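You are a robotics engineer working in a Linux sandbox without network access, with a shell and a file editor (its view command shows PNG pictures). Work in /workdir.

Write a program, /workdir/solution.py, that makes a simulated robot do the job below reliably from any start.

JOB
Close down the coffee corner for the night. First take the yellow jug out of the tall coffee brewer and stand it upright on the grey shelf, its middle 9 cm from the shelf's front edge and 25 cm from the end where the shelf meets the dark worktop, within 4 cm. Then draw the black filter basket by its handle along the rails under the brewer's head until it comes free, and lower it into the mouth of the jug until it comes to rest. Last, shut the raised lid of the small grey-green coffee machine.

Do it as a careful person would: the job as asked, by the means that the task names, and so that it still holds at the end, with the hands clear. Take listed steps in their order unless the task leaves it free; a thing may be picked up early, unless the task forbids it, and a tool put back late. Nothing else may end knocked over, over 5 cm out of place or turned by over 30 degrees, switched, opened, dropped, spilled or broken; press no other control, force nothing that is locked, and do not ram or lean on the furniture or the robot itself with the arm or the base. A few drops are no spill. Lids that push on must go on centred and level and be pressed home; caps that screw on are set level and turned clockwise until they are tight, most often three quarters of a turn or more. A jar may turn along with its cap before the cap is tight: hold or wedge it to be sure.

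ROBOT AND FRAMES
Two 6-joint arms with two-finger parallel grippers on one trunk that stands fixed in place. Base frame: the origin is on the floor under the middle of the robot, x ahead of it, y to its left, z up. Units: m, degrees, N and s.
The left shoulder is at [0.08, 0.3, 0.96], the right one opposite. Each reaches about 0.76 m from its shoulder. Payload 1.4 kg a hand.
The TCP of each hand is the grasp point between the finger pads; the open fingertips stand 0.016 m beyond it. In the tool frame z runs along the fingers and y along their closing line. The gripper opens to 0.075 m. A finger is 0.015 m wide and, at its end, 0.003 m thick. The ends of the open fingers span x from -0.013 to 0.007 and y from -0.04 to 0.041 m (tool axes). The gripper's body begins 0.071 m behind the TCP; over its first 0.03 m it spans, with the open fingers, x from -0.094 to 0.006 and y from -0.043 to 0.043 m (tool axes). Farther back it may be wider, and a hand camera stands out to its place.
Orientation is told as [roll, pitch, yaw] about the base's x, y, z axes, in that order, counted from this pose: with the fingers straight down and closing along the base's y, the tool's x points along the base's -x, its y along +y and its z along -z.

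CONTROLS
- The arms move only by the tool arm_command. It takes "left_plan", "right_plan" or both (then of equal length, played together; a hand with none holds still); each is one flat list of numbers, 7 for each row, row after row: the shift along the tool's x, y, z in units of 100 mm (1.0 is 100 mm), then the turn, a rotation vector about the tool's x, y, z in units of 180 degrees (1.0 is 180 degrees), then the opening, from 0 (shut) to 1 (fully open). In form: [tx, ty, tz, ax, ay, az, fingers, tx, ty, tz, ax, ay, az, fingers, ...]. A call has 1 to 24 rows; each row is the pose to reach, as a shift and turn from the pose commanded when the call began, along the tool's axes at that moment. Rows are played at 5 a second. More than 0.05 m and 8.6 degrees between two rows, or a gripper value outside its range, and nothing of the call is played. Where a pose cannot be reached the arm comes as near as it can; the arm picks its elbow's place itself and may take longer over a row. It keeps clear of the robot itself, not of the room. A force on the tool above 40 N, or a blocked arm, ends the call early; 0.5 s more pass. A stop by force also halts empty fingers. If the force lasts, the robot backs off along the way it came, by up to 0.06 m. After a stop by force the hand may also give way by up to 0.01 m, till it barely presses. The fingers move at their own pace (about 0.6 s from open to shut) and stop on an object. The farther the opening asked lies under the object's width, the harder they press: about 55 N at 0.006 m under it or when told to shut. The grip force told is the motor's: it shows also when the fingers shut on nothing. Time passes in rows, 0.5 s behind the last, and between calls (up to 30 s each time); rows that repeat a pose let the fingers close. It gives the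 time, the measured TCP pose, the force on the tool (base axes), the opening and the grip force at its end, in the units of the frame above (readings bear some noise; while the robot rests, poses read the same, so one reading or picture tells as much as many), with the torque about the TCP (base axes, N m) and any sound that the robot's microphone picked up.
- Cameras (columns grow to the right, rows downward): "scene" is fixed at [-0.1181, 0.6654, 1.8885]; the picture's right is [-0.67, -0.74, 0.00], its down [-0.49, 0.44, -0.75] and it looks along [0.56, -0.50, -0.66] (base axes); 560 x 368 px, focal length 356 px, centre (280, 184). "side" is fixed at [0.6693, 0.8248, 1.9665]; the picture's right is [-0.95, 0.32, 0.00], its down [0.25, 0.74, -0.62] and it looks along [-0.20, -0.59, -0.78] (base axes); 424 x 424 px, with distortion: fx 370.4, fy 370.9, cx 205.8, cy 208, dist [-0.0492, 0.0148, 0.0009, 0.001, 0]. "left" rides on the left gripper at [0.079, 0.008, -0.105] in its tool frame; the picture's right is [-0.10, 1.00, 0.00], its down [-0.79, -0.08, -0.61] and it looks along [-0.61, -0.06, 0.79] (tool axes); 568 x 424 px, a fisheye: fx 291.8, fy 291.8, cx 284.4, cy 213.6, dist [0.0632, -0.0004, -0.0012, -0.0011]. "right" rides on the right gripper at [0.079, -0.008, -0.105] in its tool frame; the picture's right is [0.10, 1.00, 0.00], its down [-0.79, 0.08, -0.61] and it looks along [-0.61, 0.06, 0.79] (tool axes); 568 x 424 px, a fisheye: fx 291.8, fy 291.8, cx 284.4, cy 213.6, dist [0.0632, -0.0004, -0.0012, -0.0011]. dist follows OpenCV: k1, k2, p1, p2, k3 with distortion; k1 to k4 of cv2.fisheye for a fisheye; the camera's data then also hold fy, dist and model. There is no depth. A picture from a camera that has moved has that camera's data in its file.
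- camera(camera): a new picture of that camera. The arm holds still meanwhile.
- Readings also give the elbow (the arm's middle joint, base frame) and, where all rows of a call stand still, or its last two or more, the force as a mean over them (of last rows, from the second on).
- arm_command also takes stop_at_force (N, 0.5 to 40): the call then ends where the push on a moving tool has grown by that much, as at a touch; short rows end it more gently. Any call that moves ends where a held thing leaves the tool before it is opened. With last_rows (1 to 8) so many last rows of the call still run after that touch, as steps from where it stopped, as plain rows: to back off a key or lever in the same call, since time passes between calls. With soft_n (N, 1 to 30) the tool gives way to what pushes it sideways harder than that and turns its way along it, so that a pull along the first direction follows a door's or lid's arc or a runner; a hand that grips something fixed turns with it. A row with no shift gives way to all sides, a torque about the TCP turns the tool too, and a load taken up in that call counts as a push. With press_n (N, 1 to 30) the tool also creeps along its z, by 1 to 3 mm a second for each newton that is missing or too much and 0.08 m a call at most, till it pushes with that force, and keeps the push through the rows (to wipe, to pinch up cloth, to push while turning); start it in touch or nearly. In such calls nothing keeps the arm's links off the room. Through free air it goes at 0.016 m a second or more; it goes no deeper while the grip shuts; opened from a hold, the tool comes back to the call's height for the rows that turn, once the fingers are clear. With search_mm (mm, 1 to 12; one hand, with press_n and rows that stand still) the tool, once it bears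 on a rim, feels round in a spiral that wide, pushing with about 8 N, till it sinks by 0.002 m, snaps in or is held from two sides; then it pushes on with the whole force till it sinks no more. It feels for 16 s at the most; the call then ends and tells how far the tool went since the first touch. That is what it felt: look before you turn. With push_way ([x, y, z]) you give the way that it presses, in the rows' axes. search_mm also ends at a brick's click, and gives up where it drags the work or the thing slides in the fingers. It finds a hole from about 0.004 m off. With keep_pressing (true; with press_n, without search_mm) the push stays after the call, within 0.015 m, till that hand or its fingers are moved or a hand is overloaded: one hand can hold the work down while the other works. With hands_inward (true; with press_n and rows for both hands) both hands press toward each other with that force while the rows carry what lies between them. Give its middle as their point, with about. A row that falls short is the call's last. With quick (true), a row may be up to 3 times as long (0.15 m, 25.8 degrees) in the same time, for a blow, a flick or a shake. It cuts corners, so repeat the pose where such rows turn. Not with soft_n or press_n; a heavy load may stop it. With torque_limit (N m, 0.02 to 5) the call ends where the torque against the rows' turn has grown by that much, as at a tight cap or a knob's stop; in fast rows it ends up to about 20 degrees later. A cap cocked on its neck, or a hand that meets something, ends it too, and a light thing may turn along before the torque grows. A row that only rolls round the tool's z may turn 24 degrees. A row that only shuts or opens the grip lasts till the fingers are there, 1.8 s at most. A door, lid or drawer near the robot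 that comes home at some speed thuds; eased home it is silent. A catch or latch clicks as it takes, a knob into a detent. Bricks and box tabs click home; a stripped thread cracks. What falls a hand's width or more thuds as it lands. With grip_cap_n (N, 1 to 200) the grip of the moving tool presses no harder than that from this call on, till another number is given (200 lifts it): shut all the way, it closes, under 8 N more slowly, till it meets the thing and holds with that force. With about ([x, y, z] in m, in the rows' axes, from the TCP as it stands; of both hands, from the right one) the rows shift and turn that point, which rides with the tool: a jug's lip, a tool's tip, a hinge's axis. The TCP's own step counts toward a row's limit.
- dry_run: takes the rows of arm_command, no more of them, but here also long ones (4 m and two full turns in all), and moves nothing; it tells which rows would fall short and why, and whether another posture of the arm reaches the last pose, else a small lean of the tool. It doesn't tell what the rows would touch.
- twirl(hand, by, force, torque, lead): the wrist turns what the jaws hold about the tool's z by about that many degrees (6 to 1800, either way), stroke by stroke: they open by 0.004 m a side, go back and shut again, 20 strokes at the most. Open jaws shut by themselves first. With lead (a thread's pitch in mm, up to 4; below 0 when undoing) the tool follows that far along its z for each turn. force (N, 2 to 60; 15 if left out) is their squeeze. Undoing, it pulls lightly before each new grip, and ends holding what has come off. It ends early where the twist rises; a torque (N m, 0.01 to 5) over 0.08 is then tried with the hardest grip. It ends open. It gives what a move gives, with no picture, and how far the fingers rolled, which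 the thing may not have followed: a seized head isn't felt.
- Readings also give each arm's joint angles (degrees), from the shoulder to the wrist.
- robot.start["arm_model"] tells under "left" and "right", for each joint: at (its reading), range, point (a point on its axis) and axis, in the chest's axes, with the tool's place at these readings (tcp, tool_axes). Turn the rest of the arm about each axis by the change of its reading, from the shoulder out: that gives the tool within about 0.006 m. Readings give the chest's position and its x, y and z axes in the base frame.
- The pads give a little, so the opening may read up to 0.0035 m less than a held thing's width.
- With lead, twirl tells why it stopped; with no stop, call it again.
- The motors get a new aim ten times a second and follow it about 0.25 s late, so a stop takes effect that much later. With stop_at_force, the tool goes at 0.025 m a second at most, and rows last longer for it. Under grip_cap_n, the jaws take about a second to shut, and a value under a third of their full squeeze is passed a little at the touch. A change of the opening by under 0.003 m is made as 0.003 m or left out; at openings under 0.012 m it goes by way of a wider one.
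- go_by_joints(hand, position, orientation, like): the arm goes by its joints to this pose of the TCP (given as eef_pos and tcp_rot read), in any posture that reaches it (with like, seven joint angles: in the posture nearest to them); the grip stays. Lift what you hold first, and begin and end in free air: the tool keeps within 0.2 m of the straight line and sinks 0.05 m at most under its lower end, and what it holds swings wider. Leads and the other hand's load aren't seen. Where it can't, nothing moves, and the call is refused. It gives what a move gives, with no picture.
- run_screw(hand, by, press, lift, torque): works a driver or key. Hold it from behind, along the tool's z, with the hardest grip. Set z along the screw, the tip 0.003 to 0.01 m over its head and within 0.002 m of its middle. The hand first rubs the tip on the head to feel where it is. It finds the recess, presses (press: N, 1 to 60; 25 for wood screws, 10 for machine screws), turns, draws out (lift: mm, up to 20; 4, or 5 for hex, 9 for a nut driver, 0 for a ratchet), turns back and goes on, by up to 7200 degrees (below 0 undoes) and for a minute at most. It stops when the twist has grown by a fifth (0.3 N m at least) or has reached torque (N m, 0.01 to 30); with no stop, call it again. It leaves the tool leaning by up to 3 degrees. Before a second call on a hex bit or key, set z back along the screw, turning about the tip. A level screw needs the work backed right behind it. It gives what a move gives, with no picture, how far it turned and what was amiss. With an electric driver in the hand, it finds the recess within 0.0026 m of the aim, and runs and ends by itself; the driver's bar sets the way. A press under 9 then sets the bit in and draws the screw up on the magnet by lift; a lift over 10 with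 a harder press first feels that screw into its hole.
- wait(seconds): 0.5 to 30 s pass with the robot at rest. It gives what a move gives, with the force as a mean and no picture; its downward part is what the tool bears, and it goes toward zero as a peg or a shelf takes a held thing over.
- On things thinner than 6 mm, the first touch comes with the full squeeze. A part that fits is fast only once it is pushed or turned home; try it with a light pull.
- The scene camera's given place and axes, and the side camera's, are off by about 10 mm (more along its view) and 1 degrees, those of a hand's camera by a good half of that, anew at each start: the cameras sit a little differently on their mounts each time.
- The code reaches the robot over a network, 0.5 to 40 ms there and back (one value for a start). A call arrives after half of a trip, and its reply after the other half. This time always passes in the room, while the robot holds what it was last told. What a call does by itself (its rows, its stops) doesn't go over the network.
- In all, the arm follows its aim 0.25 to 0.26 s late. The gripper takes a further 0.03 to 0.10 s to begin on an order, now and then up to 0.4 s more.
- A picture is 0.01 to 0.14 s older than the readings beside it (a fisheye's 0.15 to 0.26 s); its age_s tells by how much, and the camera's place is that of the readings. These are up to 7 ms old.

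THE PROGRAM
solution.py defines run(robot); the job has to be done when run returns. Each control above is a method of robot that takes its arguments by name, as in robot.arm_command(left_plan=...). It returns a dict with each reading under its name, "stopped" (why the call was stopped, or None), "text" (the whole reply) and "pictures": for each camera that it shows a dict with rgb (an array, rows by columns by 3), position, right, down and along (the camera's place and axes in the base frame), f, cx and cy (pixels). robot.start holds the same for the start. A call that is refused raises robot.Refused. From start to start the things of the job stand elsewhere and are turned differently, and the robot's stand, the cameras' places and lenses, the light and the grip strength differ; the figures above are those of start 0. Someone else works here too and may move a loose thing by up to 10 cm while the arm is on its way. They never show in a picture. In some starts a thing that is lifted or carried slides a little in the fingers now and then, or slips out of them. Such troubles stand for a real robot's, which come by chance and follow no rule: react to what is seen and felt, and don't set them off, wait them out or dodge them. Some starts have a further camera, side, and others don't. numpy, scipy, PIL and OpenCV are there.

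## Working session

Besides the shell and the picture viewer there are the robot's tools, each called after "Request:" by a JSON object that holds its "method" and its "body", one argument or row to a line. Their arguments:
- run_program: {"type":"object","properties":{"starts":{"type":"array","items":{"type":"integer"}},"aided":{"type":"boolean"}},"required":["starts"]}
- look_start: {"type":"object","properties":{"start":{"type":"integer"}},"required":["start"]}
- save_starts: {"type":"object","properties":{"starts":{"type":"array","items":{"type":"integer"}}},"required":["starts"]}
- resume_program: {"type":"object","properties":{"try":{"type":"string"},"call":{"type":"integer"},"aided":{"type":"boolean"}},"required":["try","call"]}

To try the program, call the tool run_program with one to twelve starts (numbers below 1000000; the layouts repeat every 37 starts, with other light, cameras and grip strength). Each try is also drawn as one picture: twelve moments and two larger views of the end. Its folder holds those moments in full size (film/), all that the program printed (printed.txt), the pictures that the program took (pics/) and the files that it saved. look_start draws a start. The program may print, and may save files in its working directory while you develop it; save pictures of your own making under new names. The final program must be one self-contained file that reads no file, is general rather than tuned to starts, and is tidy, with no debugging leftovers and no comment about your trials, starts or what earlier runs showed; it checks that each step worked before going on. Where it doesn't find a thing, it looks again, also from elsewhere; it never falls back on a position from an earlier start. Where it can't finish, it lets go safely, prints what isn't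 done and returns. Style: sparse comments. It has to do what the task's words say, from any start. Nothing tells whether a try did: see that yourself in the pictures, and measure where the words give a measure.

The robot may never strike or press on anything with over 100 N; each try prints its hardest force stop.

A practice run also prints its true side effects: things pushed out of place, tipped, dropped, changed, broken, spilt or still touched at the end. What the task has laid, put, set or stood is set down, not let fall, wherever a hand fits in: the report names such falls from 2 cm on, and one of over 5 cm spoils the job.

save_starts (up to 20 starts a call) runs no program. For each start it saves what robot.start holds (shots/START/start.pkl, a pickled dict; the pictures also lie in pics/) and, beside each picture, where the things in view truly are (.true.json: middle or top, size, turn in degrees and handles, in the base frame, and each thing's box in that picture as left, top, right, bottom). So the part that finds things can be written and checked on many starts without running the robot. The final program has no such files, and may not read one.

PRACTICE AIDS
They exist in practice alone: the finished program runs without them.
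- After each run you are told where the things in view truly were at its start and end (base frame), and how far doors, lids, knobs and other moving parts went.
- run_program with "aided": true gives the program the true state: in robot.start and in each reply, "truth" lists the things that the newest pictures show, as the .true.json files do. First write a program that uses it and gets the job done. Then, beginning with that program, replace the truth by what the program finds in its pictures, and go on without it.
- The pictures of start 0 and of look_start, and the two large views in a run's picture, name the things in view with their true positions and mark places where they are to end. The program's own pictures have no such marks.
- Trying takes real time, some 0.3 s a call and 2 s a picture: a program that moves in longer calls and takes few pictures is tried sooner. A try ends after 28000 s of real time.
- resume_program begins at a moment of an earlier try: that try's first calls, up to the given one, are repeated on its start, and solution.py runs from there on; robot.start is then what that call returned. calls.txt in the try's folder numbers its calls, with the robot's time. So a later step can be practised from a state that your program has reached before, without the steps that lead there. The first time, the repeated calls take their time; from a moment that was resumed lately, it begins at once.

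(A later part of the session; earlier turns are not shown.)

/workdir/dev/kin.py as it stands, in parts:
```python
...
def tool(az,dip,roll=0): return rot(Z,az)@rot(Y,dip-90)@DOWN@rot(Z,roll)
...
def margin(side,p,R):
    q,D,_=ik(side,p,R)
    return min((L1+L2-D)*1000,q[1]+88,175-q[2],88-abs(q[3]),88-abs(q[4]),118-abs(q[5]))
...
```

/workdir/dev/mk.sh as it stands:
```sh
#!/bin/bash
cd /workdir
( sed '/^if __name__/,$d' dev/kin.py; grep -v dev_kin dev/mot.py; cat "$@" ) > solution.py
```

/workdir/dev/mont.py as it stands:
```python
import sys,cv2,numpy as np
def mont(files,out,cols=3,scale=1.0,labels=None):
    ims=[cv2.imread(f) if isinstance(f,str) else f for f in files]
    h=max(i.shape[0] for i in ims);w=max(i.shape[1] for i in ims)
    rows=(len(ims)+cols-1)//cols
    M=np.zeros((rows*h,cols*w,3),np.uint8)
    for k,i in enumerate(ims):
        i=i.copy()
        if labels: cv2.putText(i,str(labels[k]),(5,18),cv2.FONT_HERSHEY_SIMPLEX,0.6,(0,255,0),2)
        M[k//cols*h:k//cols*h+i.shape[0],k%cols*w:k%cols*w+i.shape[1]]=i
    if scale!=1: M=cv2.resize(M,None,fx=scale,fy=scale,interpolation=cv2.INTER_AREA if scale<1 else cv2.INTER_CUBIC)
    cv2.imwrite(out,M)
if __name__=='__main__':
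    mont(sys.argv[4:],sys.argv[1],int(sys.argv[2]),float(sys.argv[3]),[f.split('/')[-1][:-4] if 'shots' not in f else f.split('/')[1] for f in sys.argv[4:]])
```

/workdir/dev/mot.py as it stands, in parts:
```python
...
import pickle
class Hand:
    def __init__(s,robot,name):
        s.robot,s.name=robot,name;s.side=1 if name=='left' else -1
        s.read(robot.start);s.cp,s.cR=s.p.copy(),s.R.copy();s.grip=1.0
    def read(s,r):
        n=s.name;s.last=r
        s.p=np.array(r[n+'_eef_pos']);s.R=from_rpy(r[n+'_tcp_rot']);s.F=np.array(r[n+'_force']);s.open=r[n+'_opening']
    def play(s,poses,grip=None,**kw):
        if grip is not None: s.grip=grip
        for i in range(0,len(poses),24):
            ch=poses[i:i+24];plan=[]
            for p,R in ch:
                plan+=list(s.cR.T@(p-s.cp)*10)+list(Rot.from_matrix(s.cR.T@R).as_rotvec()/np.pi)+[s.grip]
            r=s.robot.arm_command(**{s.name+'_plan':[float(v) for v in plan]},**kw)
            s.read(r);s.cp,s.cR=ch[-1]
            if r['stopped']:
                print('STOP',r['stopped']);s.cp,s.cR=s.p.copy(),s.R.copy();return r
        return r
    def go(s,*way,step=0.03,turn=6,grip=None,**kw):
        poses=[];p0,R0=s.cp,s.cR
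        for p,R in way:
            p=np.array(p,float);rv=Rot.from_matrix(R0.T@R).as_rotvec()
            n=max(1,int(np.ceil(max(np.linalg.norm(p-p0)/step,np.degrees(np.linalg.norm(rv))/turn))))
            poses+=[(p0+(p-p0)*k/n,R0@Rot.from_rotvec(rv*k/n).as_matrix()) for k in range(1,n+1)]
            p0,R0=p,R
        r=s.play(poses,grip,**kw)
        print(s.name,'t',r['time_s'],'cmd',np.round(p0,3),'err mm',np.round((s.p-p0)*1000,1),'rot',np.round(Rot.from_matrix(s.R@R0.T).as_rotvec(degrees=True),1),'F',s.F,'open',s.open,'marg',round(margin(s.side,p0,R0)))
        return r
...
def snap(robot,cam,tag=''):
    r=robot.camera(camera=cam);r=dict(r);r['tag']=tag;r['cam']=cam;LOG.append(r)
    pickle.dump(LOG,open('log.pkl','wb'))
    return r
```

View /workdir/runs/004_start1/film.png

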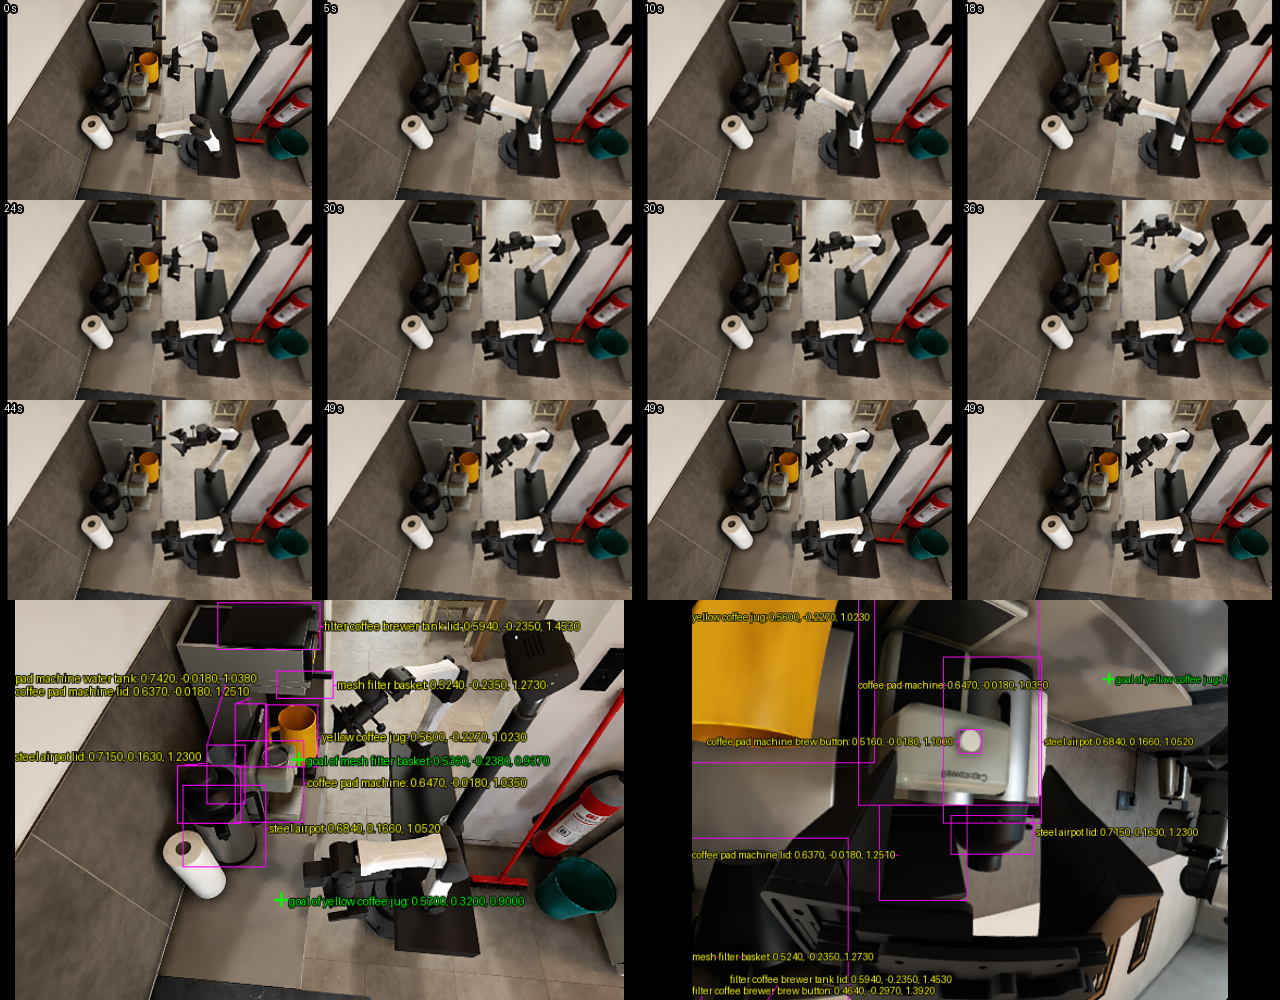

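```bash
cd /workdir; python3 - <<'E'
import cv2,glob,sys
sys.path.insert(0,'dev')
from mont import mont
fs=sorted(glob.glob('runs/004_start1/pics/0*_right.png'))[1:]
mont([cv2.imread(f)[::-1,::-1] for f in fs[:9]],'dev/m.png',3,1.1,[f[-13:-4] for f in fs])
E
```

```text
(no output)
```

View /workdir/dev/m.png

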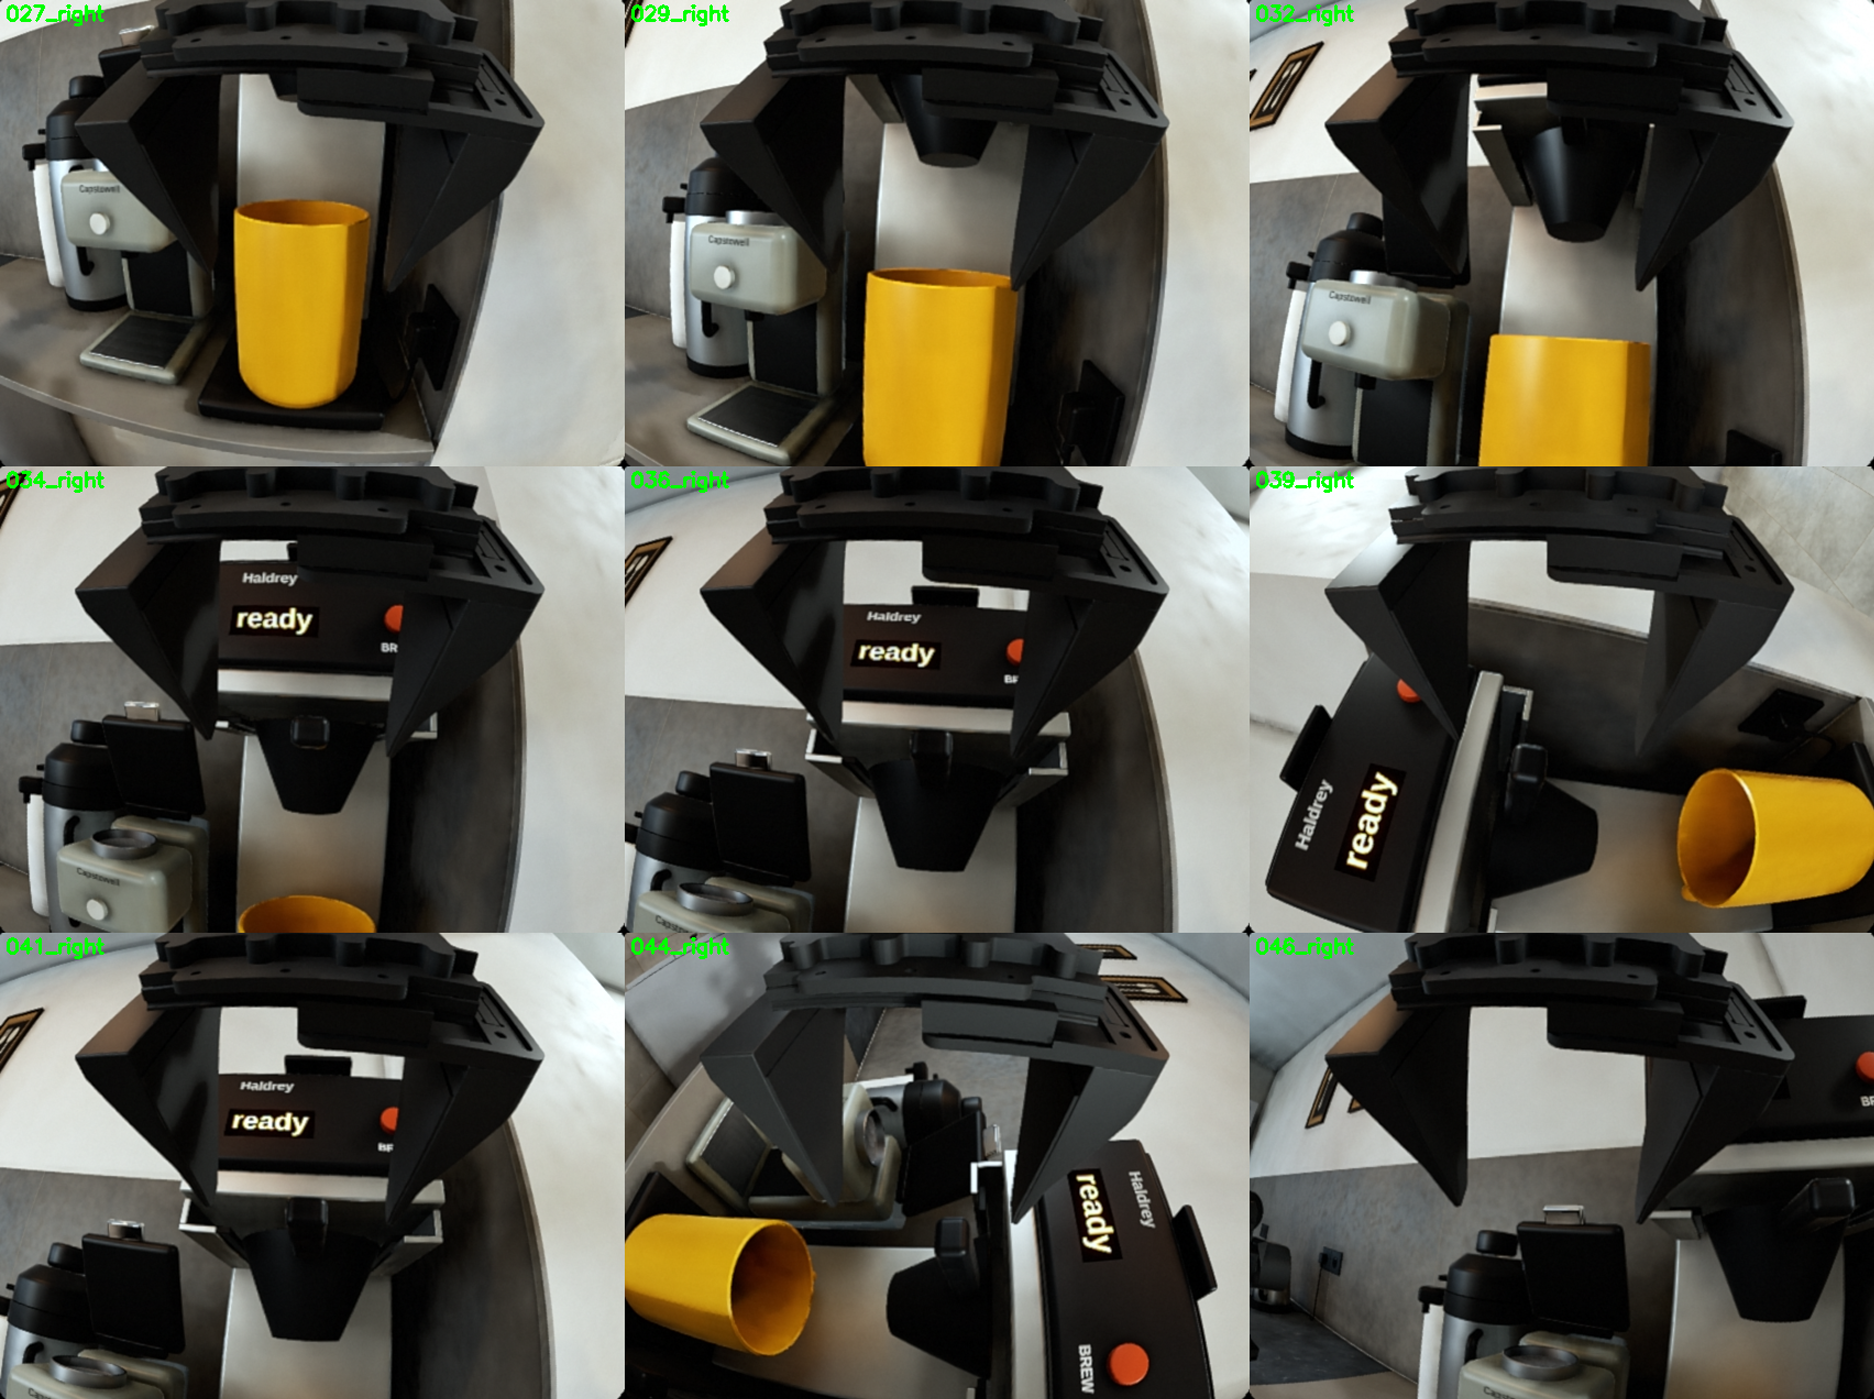

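```bash
cd /workdir; cat > dev/cam.py <<'E'
import numpy as np,cv2
from scipy.spatial.transform import Rotation as Rot
from scipy.optimize import least_squares
class Cam:
    def __init__(s,d):
        s.rgb=d.get('rgb');s.p=np.array(d['position'],float)
        R=np.array([d['right'],d['down'],d['along']],float).T
        u,_,v=np.linalg.svd(R);s.R=u@v
        s.f=np.array([d['f'],d.get('fy',d['f'])]);s.c=np.array([d['cx'],d['cy']])
        s.model=d.get('model');s.k=np.array(d.get('dist',[0]*5),float)
    def moved(s,x,about=None):
        import copy;c=copy.copy(s);r=Rot.from_rotvec(x[3:6]).as_matrix();c.R=r@s.R
        a=s.p if about is None else about
        c.p=a+r@(s.p-a)+x[:3];return c
    def px(s,P):
        q=(np.asarray(P,float)-s.p)@s.R
        if s.model=='fisheye':
            r=np.hypot(q[...,0],q[...,1])+1e-12;t=np.arctan2(r,q[...,2]);t2=np.minimum(t,1.4)**2;k=s.k
            xy=q[...,:2]*(t*(1+t2*(k[0]+t2*(k[1]+t2*(k[2]+t2*k[3]))))/r)[...,None]
        else:
            xy=q[...,:2]/np.maximum(q[...,2:],1e-3);x,y=xy[...,0],xy[...,1];r2=np.minimum(x*x+y*y,1.5);k=s.k
            g=1+r2*(k[0]+r2*(k[1]+r2*k[4]))
            xy=np.stack([x*g+2*k[2]*x*y+k[3]*(r2+2*x*x),y*g+k[2]*(r2+2*y*y)+2*k[3]*x*y],-1)
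        return xy*s.f+s.c
    def ray(s,uv):
        uv=np.asarray(uv,float);sh=uv.shape[:-1];K=np.array([[s.f[0],0,s.c[0]],[0,s.f[1],s.c[1]],[0,0,1]])
        if s.model=='fisheye':
            d=(uv-s.c)/s.f;td=np.linalg.norm(d,axis=-1)+1e-12;t=td.copy();k=s.k
            for _ in range(8): t2=t*t;t=td/(1+t2*(k[0]+t2*(k[1]+t2*(k[2]+t2*k[3]))))
            q=np.concatenate([d*(np.sin(t)/td)[...,None],np.cos(t)[...,None]],-1)
        else:
            d=cv2.undistortPoints(uv.reshape(-1,1,2),K,s.k).reshape(*sh,2)
            q=np.concatenate([d,np.ones(sh+(1,))],-1);q/=np.linalg.norm(q,axis=-1,keepdims=True)
        return q@s.R.T
def corners(t):
    s=np.array(t['size'])/2;g=np.array([[a,b,c] for a in(-1,1) for b in(-1,1) for c in(-1,1)])*s
    return g@Rot.from_euler('z',t['yaw'],degrees=True).as_matrix().T+t['centre']
E
python3 - <<'E'
import sys,pickle,json
sys.path.insert(0,'dev')
from cam import *
np.set_printoptions(precision=1,suppress=True,linewidth=200)
for s in range(4):
  st=pickle.load(open(f'shots/{s}/start.pkl','rb'))
  for n in ('scene','side'):
    c=Cam(st['pictures'][n]);T=[t for t in json.load(open(f'shots/{s}/pics/000_{n}.true.json'))['things'] if 'size' in t and 'box' in t and t['tilt']==0]
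    def res(x):
        k=c.moved(x);o=[]
        for t in T:
            u=k.px(corners(t));o+=list(np.r_[u.min(0),u.max(0)]-t['box'])
        return np.array(o)
    r=least_squares(res,np.zeros(6),loss='soft_l1');print(s,n,r.x[:3]*1000,np.degrees(r.x[3:]),np.std(res(np.zeros(6))),np.std(r.fun))
    if s==0:
        for t,e in zip(T,r.fun.reshape(-1,4)): print('   ',t['name'],e)
L=pickle.load(open('runs/004_start1/log.pkl','rb'))
print(L[12].keys()); print(L[12]['truth'])
E
```

```text
0 scene [-65.3 190.6  46.8] [-2.7 -2.9 -5.2] 14.190423348801396 11.29273295544168
    yellow coffee jug [-15.2  -0.4  -4.2   5.2]
    mesh filter basket [-25.1 -16.2   0.2  20.9]
    steel airpot [  0.2 -13.   14.6   7.7]
    coffee pad machine [ -8.2 -12.2   0.1   1.5]
    kitchen roll [12.8 -4.1 15.8 -1.9]
    pad machine water tank [-0.9  0.6 18.8  3. ]
0 side [ 110.2 -191.1  287. ] [15.3  8.2  2.5] 18.36662459114311 13.589016859696237
    yellow coffee jug [-0.3 -5.1  0.5 21.6]
    mesh filter basket [-6.9 -0.1 15.2 25.1]
    steel airpot [ -5.6 -18.1  18.9   0.8]
    coffee pad machine [-29.5   2.6  -8.6  -3.1]
    kitchen roll [  1.9  -0.4 -14.6 -21.3]
    pad machine water tank [ 3.4 -0.   2.8 25.7]
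1 scene [ -84.9 -243.9  252.5] [13.8  2.3  9. ] 13.055851939790285 12.519296142477153
1 side [-149.1   74.3  -95.6] [-1.4 -6.4  1.7] 11.129850961834634 9.664422456959567
2 scene [-197.5  228.1 -374.7] [-14.2 -15.8  -1.1] 12.553591609553033 8.679329823481853
2 side [-371.   347.7 -443.3] [-10.4 -14.9  -2.2] 13.237053388425176 9.720691566001149
3 scene [-304.2  205.1   98.7] [ -5.3  -3.7 -13.4] 13.878428286042222 7.867337059137462
3 side [ 156.7 -225.1  217.6] [11.1  9.9  5.2] 21.162056070338128 20.654291967468374
dict_keys(['stopped', 'text', 'taken', 'truth', 'pictures', 'tag', 'cam'])
[{'name': 'yellow coffee jug', 'centre': [0.56, -0.227, 1.023], 'size': [0.185, 0.133, 0.19], 'yaw': 25.0, 'tilt': 0, 'foot_top_z': [0.928, 1.118], 'handles': [[0.634, -0.192, 1.033]]}, {'name': 'coffee shelf', 'top': [0.55, 0.2, 0.9], 'size': [0.6, 0.18], 'yaw': -90.0}, {'name': 'mesh filter basket', 'centre': [0.524, -0.235, 1.273], 'size': [0.176, 0.213, 0.086], 'yaw': -90.0, 'tilt': 0, 'foot_top_z': [1.23, 1.316], 'handles': [[0.456, -0.235, 1.301]]}, {'name': 'coffee pad machine lid', 'centre': [0.637, -0.018, 1.251], 'handles': [[0.594, -0.018, 1.324]], 'moves': 'turns', 'axis': [0.0, 1.0, 0.0], 'pivot': [0.665, -0.018, 1.185], 'now': 60.0, 'shut_open': [0.0, 95.0]}, {'name': 'filter coffee brewer plug', 'centre': [0.51, -0.375, 1.0], 'size': [0.036, 0.04, 0.043], 'yaw': -180.0, 'tilt': 90, 'foot_top_z': [0.98, 1.02]}, {'name': 'coffee pad machine brew button', 'centre': [0.516, -0.018, 1.1], 'handles': [[0.512, -0.018, 1.1]], 'moves': 'slides', 'axis': [1.0, 0.0, 0.0], 'now': -0.0, 'shut_open': [0.0, 0.004]}, {'name': 'filter coffee brewer brew button', 'centre': [0.464, -0.297, 1.392], 'handles': [[0.46, -0.297, 1.392]], 'moves': 'slides', 'axis': [1.0, 0.0, 0.0], 'now': -0.0, 'shut_open':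 [0.0, 0.004]}, {'name': 'filter coffee brewer cord', 'centre': [0.525, -0.353, 0.922], 'corners': [[0.57, -0.336, 0.912], [0.57, -0.336, 0.912], [0.505, -0.357, 0.916], [0.512, -0.366, 0.957]], 'top_z': 0.97}, {'name': 'coffee pad machine', 'centre': [0.647, -0.018, 1.035], 'size': [0.15, 0.285, 0.27], 'yaw': -90.0, 'tilt': 0, 'foot_top_z': [0.9, 1.17]}, {'name': 'filter coffee brewer tank lid', 'centre': [0.594, -0.235, 1.453], 'handles': [[0.468, -0.235, 1.453]], 'moves': 'turns', 'axis': [0.0, 1.0, 0.0], 'pivot': [0.712, -0.235, 1.452], 'now': -0.0, 'shut_open': [0.0, 100.0]}, {'name': 'pad machine water tank', 'centre': [0.742, -0.018, 1.038], 'size': [0.092, 0.092, 0.235], 'yaw': -90.0, 'tilt': 0, 'foot_top_z': [0.92, 1.155]}]
```

```bash
cd /workdir; python3 - <<'E'
import re
s=open('dev/mot.py').read()
s=s.replace("        r=s.play(poses,grip,**kw)\n","        mm=min(margin(s.side,p,R) for p,R in poses)\n        if mm<1: print('SKIP',p0,mm);return None\n        r=s.play(poses,grip,**kw)\n")
s=s.replace("if r['stopped']:","if r['stopped'] or 'out of reach' in r['text']:").replace("print('STOP',r['stopped'])","print('STOP',r['text'])")
s=s.replace("r['tag']=tag;","r['tag']=tag;r['hands']={k:dict(h.last) for k,h in HANDS.items()};").replace("s.grip=1.0\n","s.grip=1.0;HANDS[name]=s\n",1).replace("class Hand:","HANDS={}\nclass Hand:")
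s=s.replace("dict(h.last)","{a:b for a,b in h.last.items() if a not in('pictures','truth','arm_model')}")
open('dev/mot.py','w').write(s)
E
cat > dev/ex2.py <<'E'
def run(robot):
    L,Rr=Hand(robot,'left'),Hand(robot,'right')
    T={t['name']:t for t in robot.start['truth']}
    o=np.array(T['coffee pad machine']['centre'])-[0.647,0.082,1.035]
    L.go((L.p+[-0.01,0,0.06],tool(0,90)),((0.36+o[0],0.3,1.15),tool(0,50)));snap(robot,'left')
    for p,R in [((0.42,0.48,1.15),tool(20,52)),((0.40,0.55,1.1),tool(35,55)),((0.40,0.42,1.05),tool(0,40)),((0.40,0.3,1.2),tool(-20,45)),((0.40,0.18,1.25),tool(-25,30)),((0.42,0.13,1.33),tool(-25,5)),((0.44,0.15,1.3),tool(-20,10,90)),((0.44,0.15,1.3),tool(-20,10,0)),((0.40,0.0,1.28),tool(-45,0)),((0.40,0.0,1.15),tool(-40,25)),((0.42,0.15,1.1),tool(-15,30)),((0.42,0.2,1.05),tool(-15,50))]:
        if L.go((p+o,R)): snap(robot,'left')
    L.go(((0.34,0.35,1.1),tool(0,50)))
    Rr.go((Rr.p+[-0.01,0,0.06],tool(0,90)),((0.32+o[0],-0.25,1.12),tool(0,50)));snap(robot,'right')
    for p,R in [((0.36,-0.135,1.22),tool(5,40)),((0.42,-0.10,1.16),tool(10,35)),((0.39,-0.135,1.3),tool(0,20)),((0.39,-0.135,1.3),tool(0,0)),((0.39,-0.135,1.3),tool(20,0)),((0.39,-0.135,1.3),tool(20,5,90)),((0.39,-0.135,1.3),tool(20,5,0)),((0.39,-0.135,1.3),tool(20,5,-90)),((0.42,0.0,1.32),tool(30,10)),((0.42,0.05,1.2),tool(35,30)),((0.40,-0.05,1.05),tool(25,45))]:
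        if Rr.go((p+o,R)): snap(robot,'right')
    Rr.go(((0.33,-0.2,1.15),tool(10,40)),grip=0.4);snap(robot,'right')
    Rr.go(((0.33,-0.2,1.15),tool(10,40)),grip=0.0);print(Rr.last['text']);snap(robot,'right')
    snap(robot,'scene');snap(robot,'side')
E
dev/mk.sh dev/ex2.py
```

```text
(no output)
```

Request:
{"method": "run_program", "body": {
  "starts": [9,12],
  "aided": true
}}

```text
start 9: the program ran to its end; ended at 60 s after 57 calls; force stops 0; side effects: none; picture: runs/005_start9/film.png
truly, at the start (base frame, m): yellow coffee jug middle [0.562, -0.248, 1.023], turned 91.0 degrees; coffee shelf top [0.55, 0.2, 0.9], turned -90.0 degrees; mesh filter basket middle [0.524, -0.235, 1.273], turned -90.0 degrees; coffee pad machine lid middle [0.637, -0.018, 1.251], turned to 60.0 degrees (shut 0.0, open 95.0); filter coffee brewer cord middle [0.525, -0.353, 0.922]; filter coffee brewer plug middle [0.51, -0.375, 1.0], turned -180.0 degrees; steel airpot middle [0.684, 0.166, 1.052], turned -152.0 degrees; kitchen roll middle [0.765, 0.3, 1.027], turned -90.0 degrees; coffee pad machine brew button middle [0.516, -0.018, 1.1], slid to -0.0 (shut 0.0, open 0.004); coffee pad machine middle [0.647, -0.018, 1.035], turned -90.0 degrees
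truly, at the end (base frame, m): yellow coffee jug middle [0.562, -0.248, 1.023], turned 91.0 degrees; coffee shelf top [0.55, 0.2, 0.9], turned -90.0 degrees; mesh filter basket middle [0.524, -0.235, 1.273], turned -90.0 degrees; coffee pad machine lid middle [0.637, -0.018, 1.251], turned to 60.0 degrees (shut 0.0, open 95.0); coffee pad machine brew button middle [0.516, -0.018, 1.1], slid to -0.0 (shut 0.0, open 0.004); filter coffee brewer plug middle [0.51, -0.375, 1.0], turned -180.0 degrees; filter coffee brewer brew button middle [0.464, -0.297, 1.392], slid to -0.0 (shut 0.0, open 0.004); filter coffee brewer cord middle [0.525, -0.353, 0.922]; coffee pad machine middle [0.647, -0.018, 1.035], turned -90.0 degrees; filter coffee brewer tank lid middle [0.594, -0.235, 1.453], turned to -0.0 degrees (shut 0.0, open 100.0); steel airpot middle [0.684, 0.166, 1.052], turned -152.0 degrees; kitchen roll middle [0.765, 0.3, 1.027], turned -90.0 degrees; steel airpot lid middle [0.715, 0.163, 1.23], turned to -0.0 degrees (shut 0.0, open 105.0)
truly, parts that move: coffee pad machine lid turns from 0 (shut) to 95 (open) degrees: 60 at the start, 60 to 60 on the way, 60 at the end; coffee pad machine brew button slides from 0 (shut) to 4 (open) mm: -0 at the start, -0 to -0 on the way, -0 at the end; steel airpot lid turns from 0 (shut) to 105 (open) degrees: -0 at the start, -0 to -0 on the way, -0 at the end; steel airpot pump button slides from 0 (shut) to 32 (open) mm: -0 at the start, -0 to -0 on the way, -0 at the end; filter coffee brewer brew button slides from 0 (shut) to 4 (open) mm: -0 at the start, -0 to -0 on the way, -0 at the end; filter coffee brewer tank lid turns from 0 (shut) to 100 (open) degrees: -0 at the start, -0 to -0 on the way, -0 at the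 end
7
right t 31.3 cmd [ 0.32 -0.25  1.12] err mm [-1.7 -0.4 -4.2] rot [-0.2  0.9  0. ] F [-0.9 -0.8 -2.4] open 0.075 marg 21
right t 32.7 cmd [ 0.36  -0.235  1.22 ] err mm [-0.1 -1.   0.4] rot [ 0.1 -0.2 -0.4] F [-2.8 -1.1 -7.1] open 0.075 marg 13
right t 34.1 cmd [ 0.42 -0.2   1.16] err mm [-1.  -2.5  4.3] rot [ 0.1 -0.4 -0.8] F [2.8 0.9 5.1] open 0.075 marg 40
right t 35.7 cmd [ 0.39  -0.235  1.3  ] err mm [-0.8 -0.7  1.4] rot [ 0.4 -0.6  0.1] F [-1.9 -1.7 -6.4] open 0.075 marg 27
right t 37.1 cmd [ 0.39  -0.235  1.3  ] err mm [ 0.1  0.1 -0.4] rot [0.  0.2 0.1] F [2.3 0.2 5.3] open 0.075 marg 61
right t 38.5 cmd [ 0.39  -0.235  1.3  ] err mm [-2.7  0.6  1.4] rot [-0.1 -0.3 -0.4] F [-0.5  1.6 -0.3] open 0.075 marg 60
right t 42.4 cmd [ 0.39  -0.235  1.3  ] err mm [ 1.3 -0.1 -0.6] rot [-0.3  0.2 -0.1] F [2.8 1.5 4.1] open 0.075 marg 31
right t 46.0 cmd [ 0.39  -0.235  1.3  ] err mm [ 1.5 -0.8 -1.1] rot [ 0.2 -0.1 -0. ] F [ 1.2 -0.3  1. ] open 0.075 marg 56
right t 49.6 cmd [ 0.39  -0.235  1.3  ] err mm [ 0.8  0.  -0.9] rot [-0.1  0.5  0. ] F [ 1.8 -0.2  3.5] open 0.075 marg 28
right t 53.5 cmd [ 0.42 -0.1   1.32] err mm [-0.3 -2.9  0.9] rot [-0.3 -0.4 -0.4] F [2.  2.2 5.4] open 0.075 marg 43
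right t 55.1 cmd [ 0.42 -0.05  1.2 ] err mm [ 0.7 -2.4  5.9] rot [ 0.5 -1.  -0.2] F [1.2 0.7 3.1] open 0.075 marg 40
right t 57.1 cmd [ 0.4  -0.15  1.05] err mm [-0.3 -0.3 -1.7] rot [-0.2  0.5  0. ] F [1.3 0.9 0.7] open 0.075 marg 50
right t 58.7 cmd [ 0.33 -0.2   1.15] err mm [ 3.3  0.5 -3.9] rot [-0.1  0.5  0.3] F [ 0.8 -1.4 -2.2] open 0.0307 marg 29
right t 59.7 cmd [ 0.33 -0.2   1.15] err mm [ 2.5  0.5 -2.9] rot [-0.1  0.3  0.1] F [ 1.1 -0.7 -0.2] open 0.0 marg 29
time_s: 59.7
left_eef_pos: [0.341, 0.3512, 1.0983]
left_tcp_rot: [0.3, -39.9, 0.3]
left_force: [0.4, 0.3, -1.3]
left_mean force: [0.01, -0.48, -1.57]
left_ft_torque: [0.0, -0.03, 0.04]
left_opening: 0.075
left_grasp_force: 0.0
left_joint angles: [-13.5, -18.6, 0.0, 98.7, 60.6, 81.8, -10.2]
left_elbow: [-0.0019, 0.285, 1.21]
right_eef_pos: [0.3325, -0.1995, 1.1471]
right_tcp_rot: [0.0, -49.7, 10.1]
right_force: [1.1, -0.7, -0.2]
right_mean force: [1.82, -1.23, 0.24]
right_ft_torque: [0.06, -0.06, 0.02]
right_opening: 0.0
right_grasp_force: 39.2
right_joint angles: [25.4, -21.5, 0.0, 93.9, 58.9, 101.6, 10.0]
right_elbow: [-0.009, -0.333, 1.2061]
right joints allow a turn about the tool's z of: [110.0, -130.0]
chest position: [0.0003, 0.0, 0.9599]
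chest axes: [[1.0, 0.0, 0.0], [0.0, 1.0, 0.0], [0.0, 0.0, 1.0]]

start 12: the program ran to its end; ended at 51 s after 47 calls; force stops 0; side effects: none; picture: runs/005_start12/film.png
truly, at the start (base frame, m): yellow coffee jug middle [0.541, -0.321, 1.023], turned -165.0 degrees; coffee shelf top [0.55, 0.1, 0.9], turned -90.0 degrees; mesh filter basket middle [0.524, -0.335, 1.273], turned -90.0 degrees; coffee pad machine lid middle [0.637, -0.118, 1.251], turned to 60.0 degrees (shut 0.0, open 95.0); filter coffee brewer cord middle [0.525, -0.453, 0.922]; filter coffee brewer plug middle [0.51, -0.475, 1.0], turned -180.0 degrees; coffee pad machine brew button middle [0.516, -0.118, 1.1], slid to -0.0 (shut 0.0, open 0.004); coffee pad machine middle [0.647, -0.118, 1.035], turned -90.0 degrees; kitchen roll middle [0.765, 0.2, 1.027], turned -90.0 degrees; coffee drawers top drawer middle [0.461, 0.679, 0.766], slid to 0.0 (shut 0.0, open 0.39); steel airpot middle [0.684, 0.066, 1.052], turned -152.0 degrees
truly, at the end (base frame, m): yellow coffee jug middle [0.541, -0.321, 1.023], turned -165.0 degrees; coffee shelf top [0.55, 0.1, 0.9], turned -90.0 degrees; mesh filter basket middle [0.524, -0.335, 1.273], turned -90.0 degrees; coffee pad machine lid middle [0.637, -0.118, 1.251], turned to 60.0 degrees (shut 0.0, open 95.0); coffee pad machine brew button middle [0.516, -0.118, 1.1], slid to -0.0 (shut 0.0, open 0.004); coffee pad machine middle [0.647, -0.118, 1.035], turned -90.0 degrees; filter coffee brewer brew button middle [0.464, -0.397, 1.392], slid to -0.0 (shut 0.0, open 0.004); filter coffee brewer plug middle [0.51, -0.475, 1.0], turned -180.0 degrees; filter coffee brewer cord middle [0.525, -0.453, 0.922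]; filter coffee brewer tank lid middle [0.594, -0.335, 1.453], turned to -0.0 degrees (shut 0.0, open 100.0); pad machine water tank middle [0.742, -0.118, 1.038], turned -90.0 degrees
truly, parts that move: coffee pad machine lid turns from 0 (shut) to 95 (open) degrees: 60 at the start, 60 to 60 on the way, 60 at the end; coffee pad machine brew button slides from 0 (shut) to 4 (open) mm: -0 at the start, -0 to -0 on the way, -0 at the end; coffee drawers top drawer slides from 0 (shut) to 390 (open) mm: 0 at the start, 0 to 0 on the way, 0 at the end; steel airpot lid turns from 0 (shut) to 105 (open) degrees: -0 at the start, -0 to -0 on the way, -0 at the end; steel airpot pump button slides from 0 (shut) to 32 (open) mm: -0 at the start, -0 to -0 on the way, -0 at the end; filter coffee brewer brew button slides from 0 (shut) to 4 (open) mm: -0 at the start, -0 to -0 on the way, -0 at the end; filter coffee brewer tank lid turns from 0 (shut) to 100 (open) degrees: -0 at the start, -0 to -0 on the way, -0 at the end
cmd [ 0.32 -0.25  1.12] err mm [-1.5 -0.8 -5.3] rot [-0.2  1.3  0.1] F [ 0.2 -2.  -2.9] open 0.075 marg 21
right t 25.2 cmd [ 0.36  -0.335  1.22 ] err mm [-1.2  0.7  0.1] rot [-0.1 -0.2 -0.1] F [-3.2  2.9 -6.5] open 0.075 marg 12
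right t 26.5 cmd [ 0.42 -0.3   1.16] err mm [-0.6  0.1  3.5] rot [-0.2 -0.1 -0. ] F [ 2.8 -1.3  4.5] open 0.075 marg 39
right t 28.1 cmd [ 0.39  -0.335  1.3  ] err mm [ 1.6  0.  -0.7] rot [-0.2 -0.   0.3] F [-2.5  2.5 -6.3] open 0.075 marg 28
right t 29.4 cmd [ 0.39  -0.335  1.3  ] err mm [-0.4  0.3 -1. ] rot [-0.1  0.5 -0.2] F [1.9 1.3 4.2] open 0.075 marg 59
right t 30.7 cmd [ 0.39  -0.335  1.3  ] err mm [-0.5  1.  -4.3] rot [ 0.3  0.9 -0.2] F [-0.7  2.3 -3.3] open 0.075 marg 40
right t 34.4 cmd [ 0.39  -0.335  1.3  ] err mm [0.3 1.1 1.3] rot [-0.7 -0.4  0.1] F [-0.9  1.1 -2.7] open 0.075 marg 33
right t 38.0 cmd [ 0.39  -0.335  1.3  ] err mm [ 1.1 -1.5 -2.1] rot [0.4 0.3 0.1] F [ 1.2 -1.1  1. ] open 0.075 marg 41
right t 41.5 cmd [ 0.39  -0.335  1.3  ] err mm [-0.3 -0.9 -0.1] rot [ 0.3  0.4 -0.2] F [2.1 0.2 4.3] open 0.075 marg 24
right t 45.1 cmd [ 0.42 -0.2   1.32] err mm [ 0.1 -1.  -1.3] rot [-0.1 -0.1 -0.3] F [ 0.6 -0.8  2.6] open 0.075 marg 44
right t 46.7 cmd [ 0.42 -0.15  1.2 ] err mm [-4.1 -1.1  2.7] rot [ 0.4 -0.4 -0.2] F [-2.7 -1.5 -3.1] open 0.075 marg 38
right t 48.6 cmd [ 0.4  -0.25  1.05] err mm [1.3 3.5 1.5] rot [-0.1  0.3  0.2] F [3.  1.5 2.6] open 0.075 marg 47
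right t 50.3 cmd [ 0.33 -0.2   1.15] err mm [ 1.2  2.1 -1.8] rot [-0.2  0.2  0.1] F [ 3.8 -0.5  4.3] open 0.0304 marg 29
right t 51.4 cmd [ 0.33 -0.2   1.15] err mm [ 0.7  1.8 -2.2] rot [-0.3  0.4  0.2] F [ 0.  -1.1 -2.7] open 0.0 marg 29
time_s: 51.4
left_eef_pos: [0.3417, 0.3511, 1.1011]
left_tcp_rot: [0.3, -40.3, 0.1]
left_force: [-1.1, -0.9, -2.0]
left_mean force: [-0.75, -0.68, -1.36]
left_ft_torque: [0.0, -0.02, 0.06]
left_opening: 0.075
left_grasp_force: 0.1
left_joint angles: [-13.5, -18.5, 0.0, 98.2, 60.7, 81.7, -10.3]
left_elbow: [-0.0019, 0.2851, 1.2101]
right_eef_pos: [0.3307, -0.1982, 1.1478]
right_tcp_rot: [-0.3, -49.6, 10.4]
right_force: [0.0, -1.1, -2.7]
right_mean force: [0.06, -0.75, -2.18]
right_ft_torque: [0.0, -0.04, 0.0]
right_opening: 0.0
right_grasp_force: 40.7
right_joint angles: [26.1, -21.5, 0.0, 93.6, 59.4, 102.3, 10.4]
right_elbow: [-0.009, -0.3339, 1.206]
right joints allow a turn about the tool's z of: [110.0, -130.0]
chest position: [-0.0001, -0.0001, 0.9599]
chest axes: [[1.0, 0.0, 0.0], [0.0, 1.0, 0.0], [0.0, 0.0, 1.0]]
```

```bash
cd /workdir; cat > dev/show.py <<'E'
import cv2,glob,sys
sys.path.insert(0,'dev')
from mont import mont
run,pat=sys.argv[1],sys.argv[2];cols=int(sys.argv[3]);sc=float(sys.argv[4])
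fs=sorted(glob.glob(f'runs/{run}/pics/*{pat}*.png'))
if len(sys.argv)>5: fs=eval('fs['+sys.argv[5]+']')
mont([cv2.imread(f)[::-1,::-1] if ('left' in f or 'right' in f) else cv2.imread(f) for f in fs],'dev/m.png',cols,sc,[f.split('/')[-1][:-4] for f in fs])
E
python3 dev/show.py 005_start9 left 4 0.85 1:13; cp dev/m.png dev/m2.png; python3 dev/show.py 005_start9 right 4 0.85 1:15
```

```text
(no output)
```

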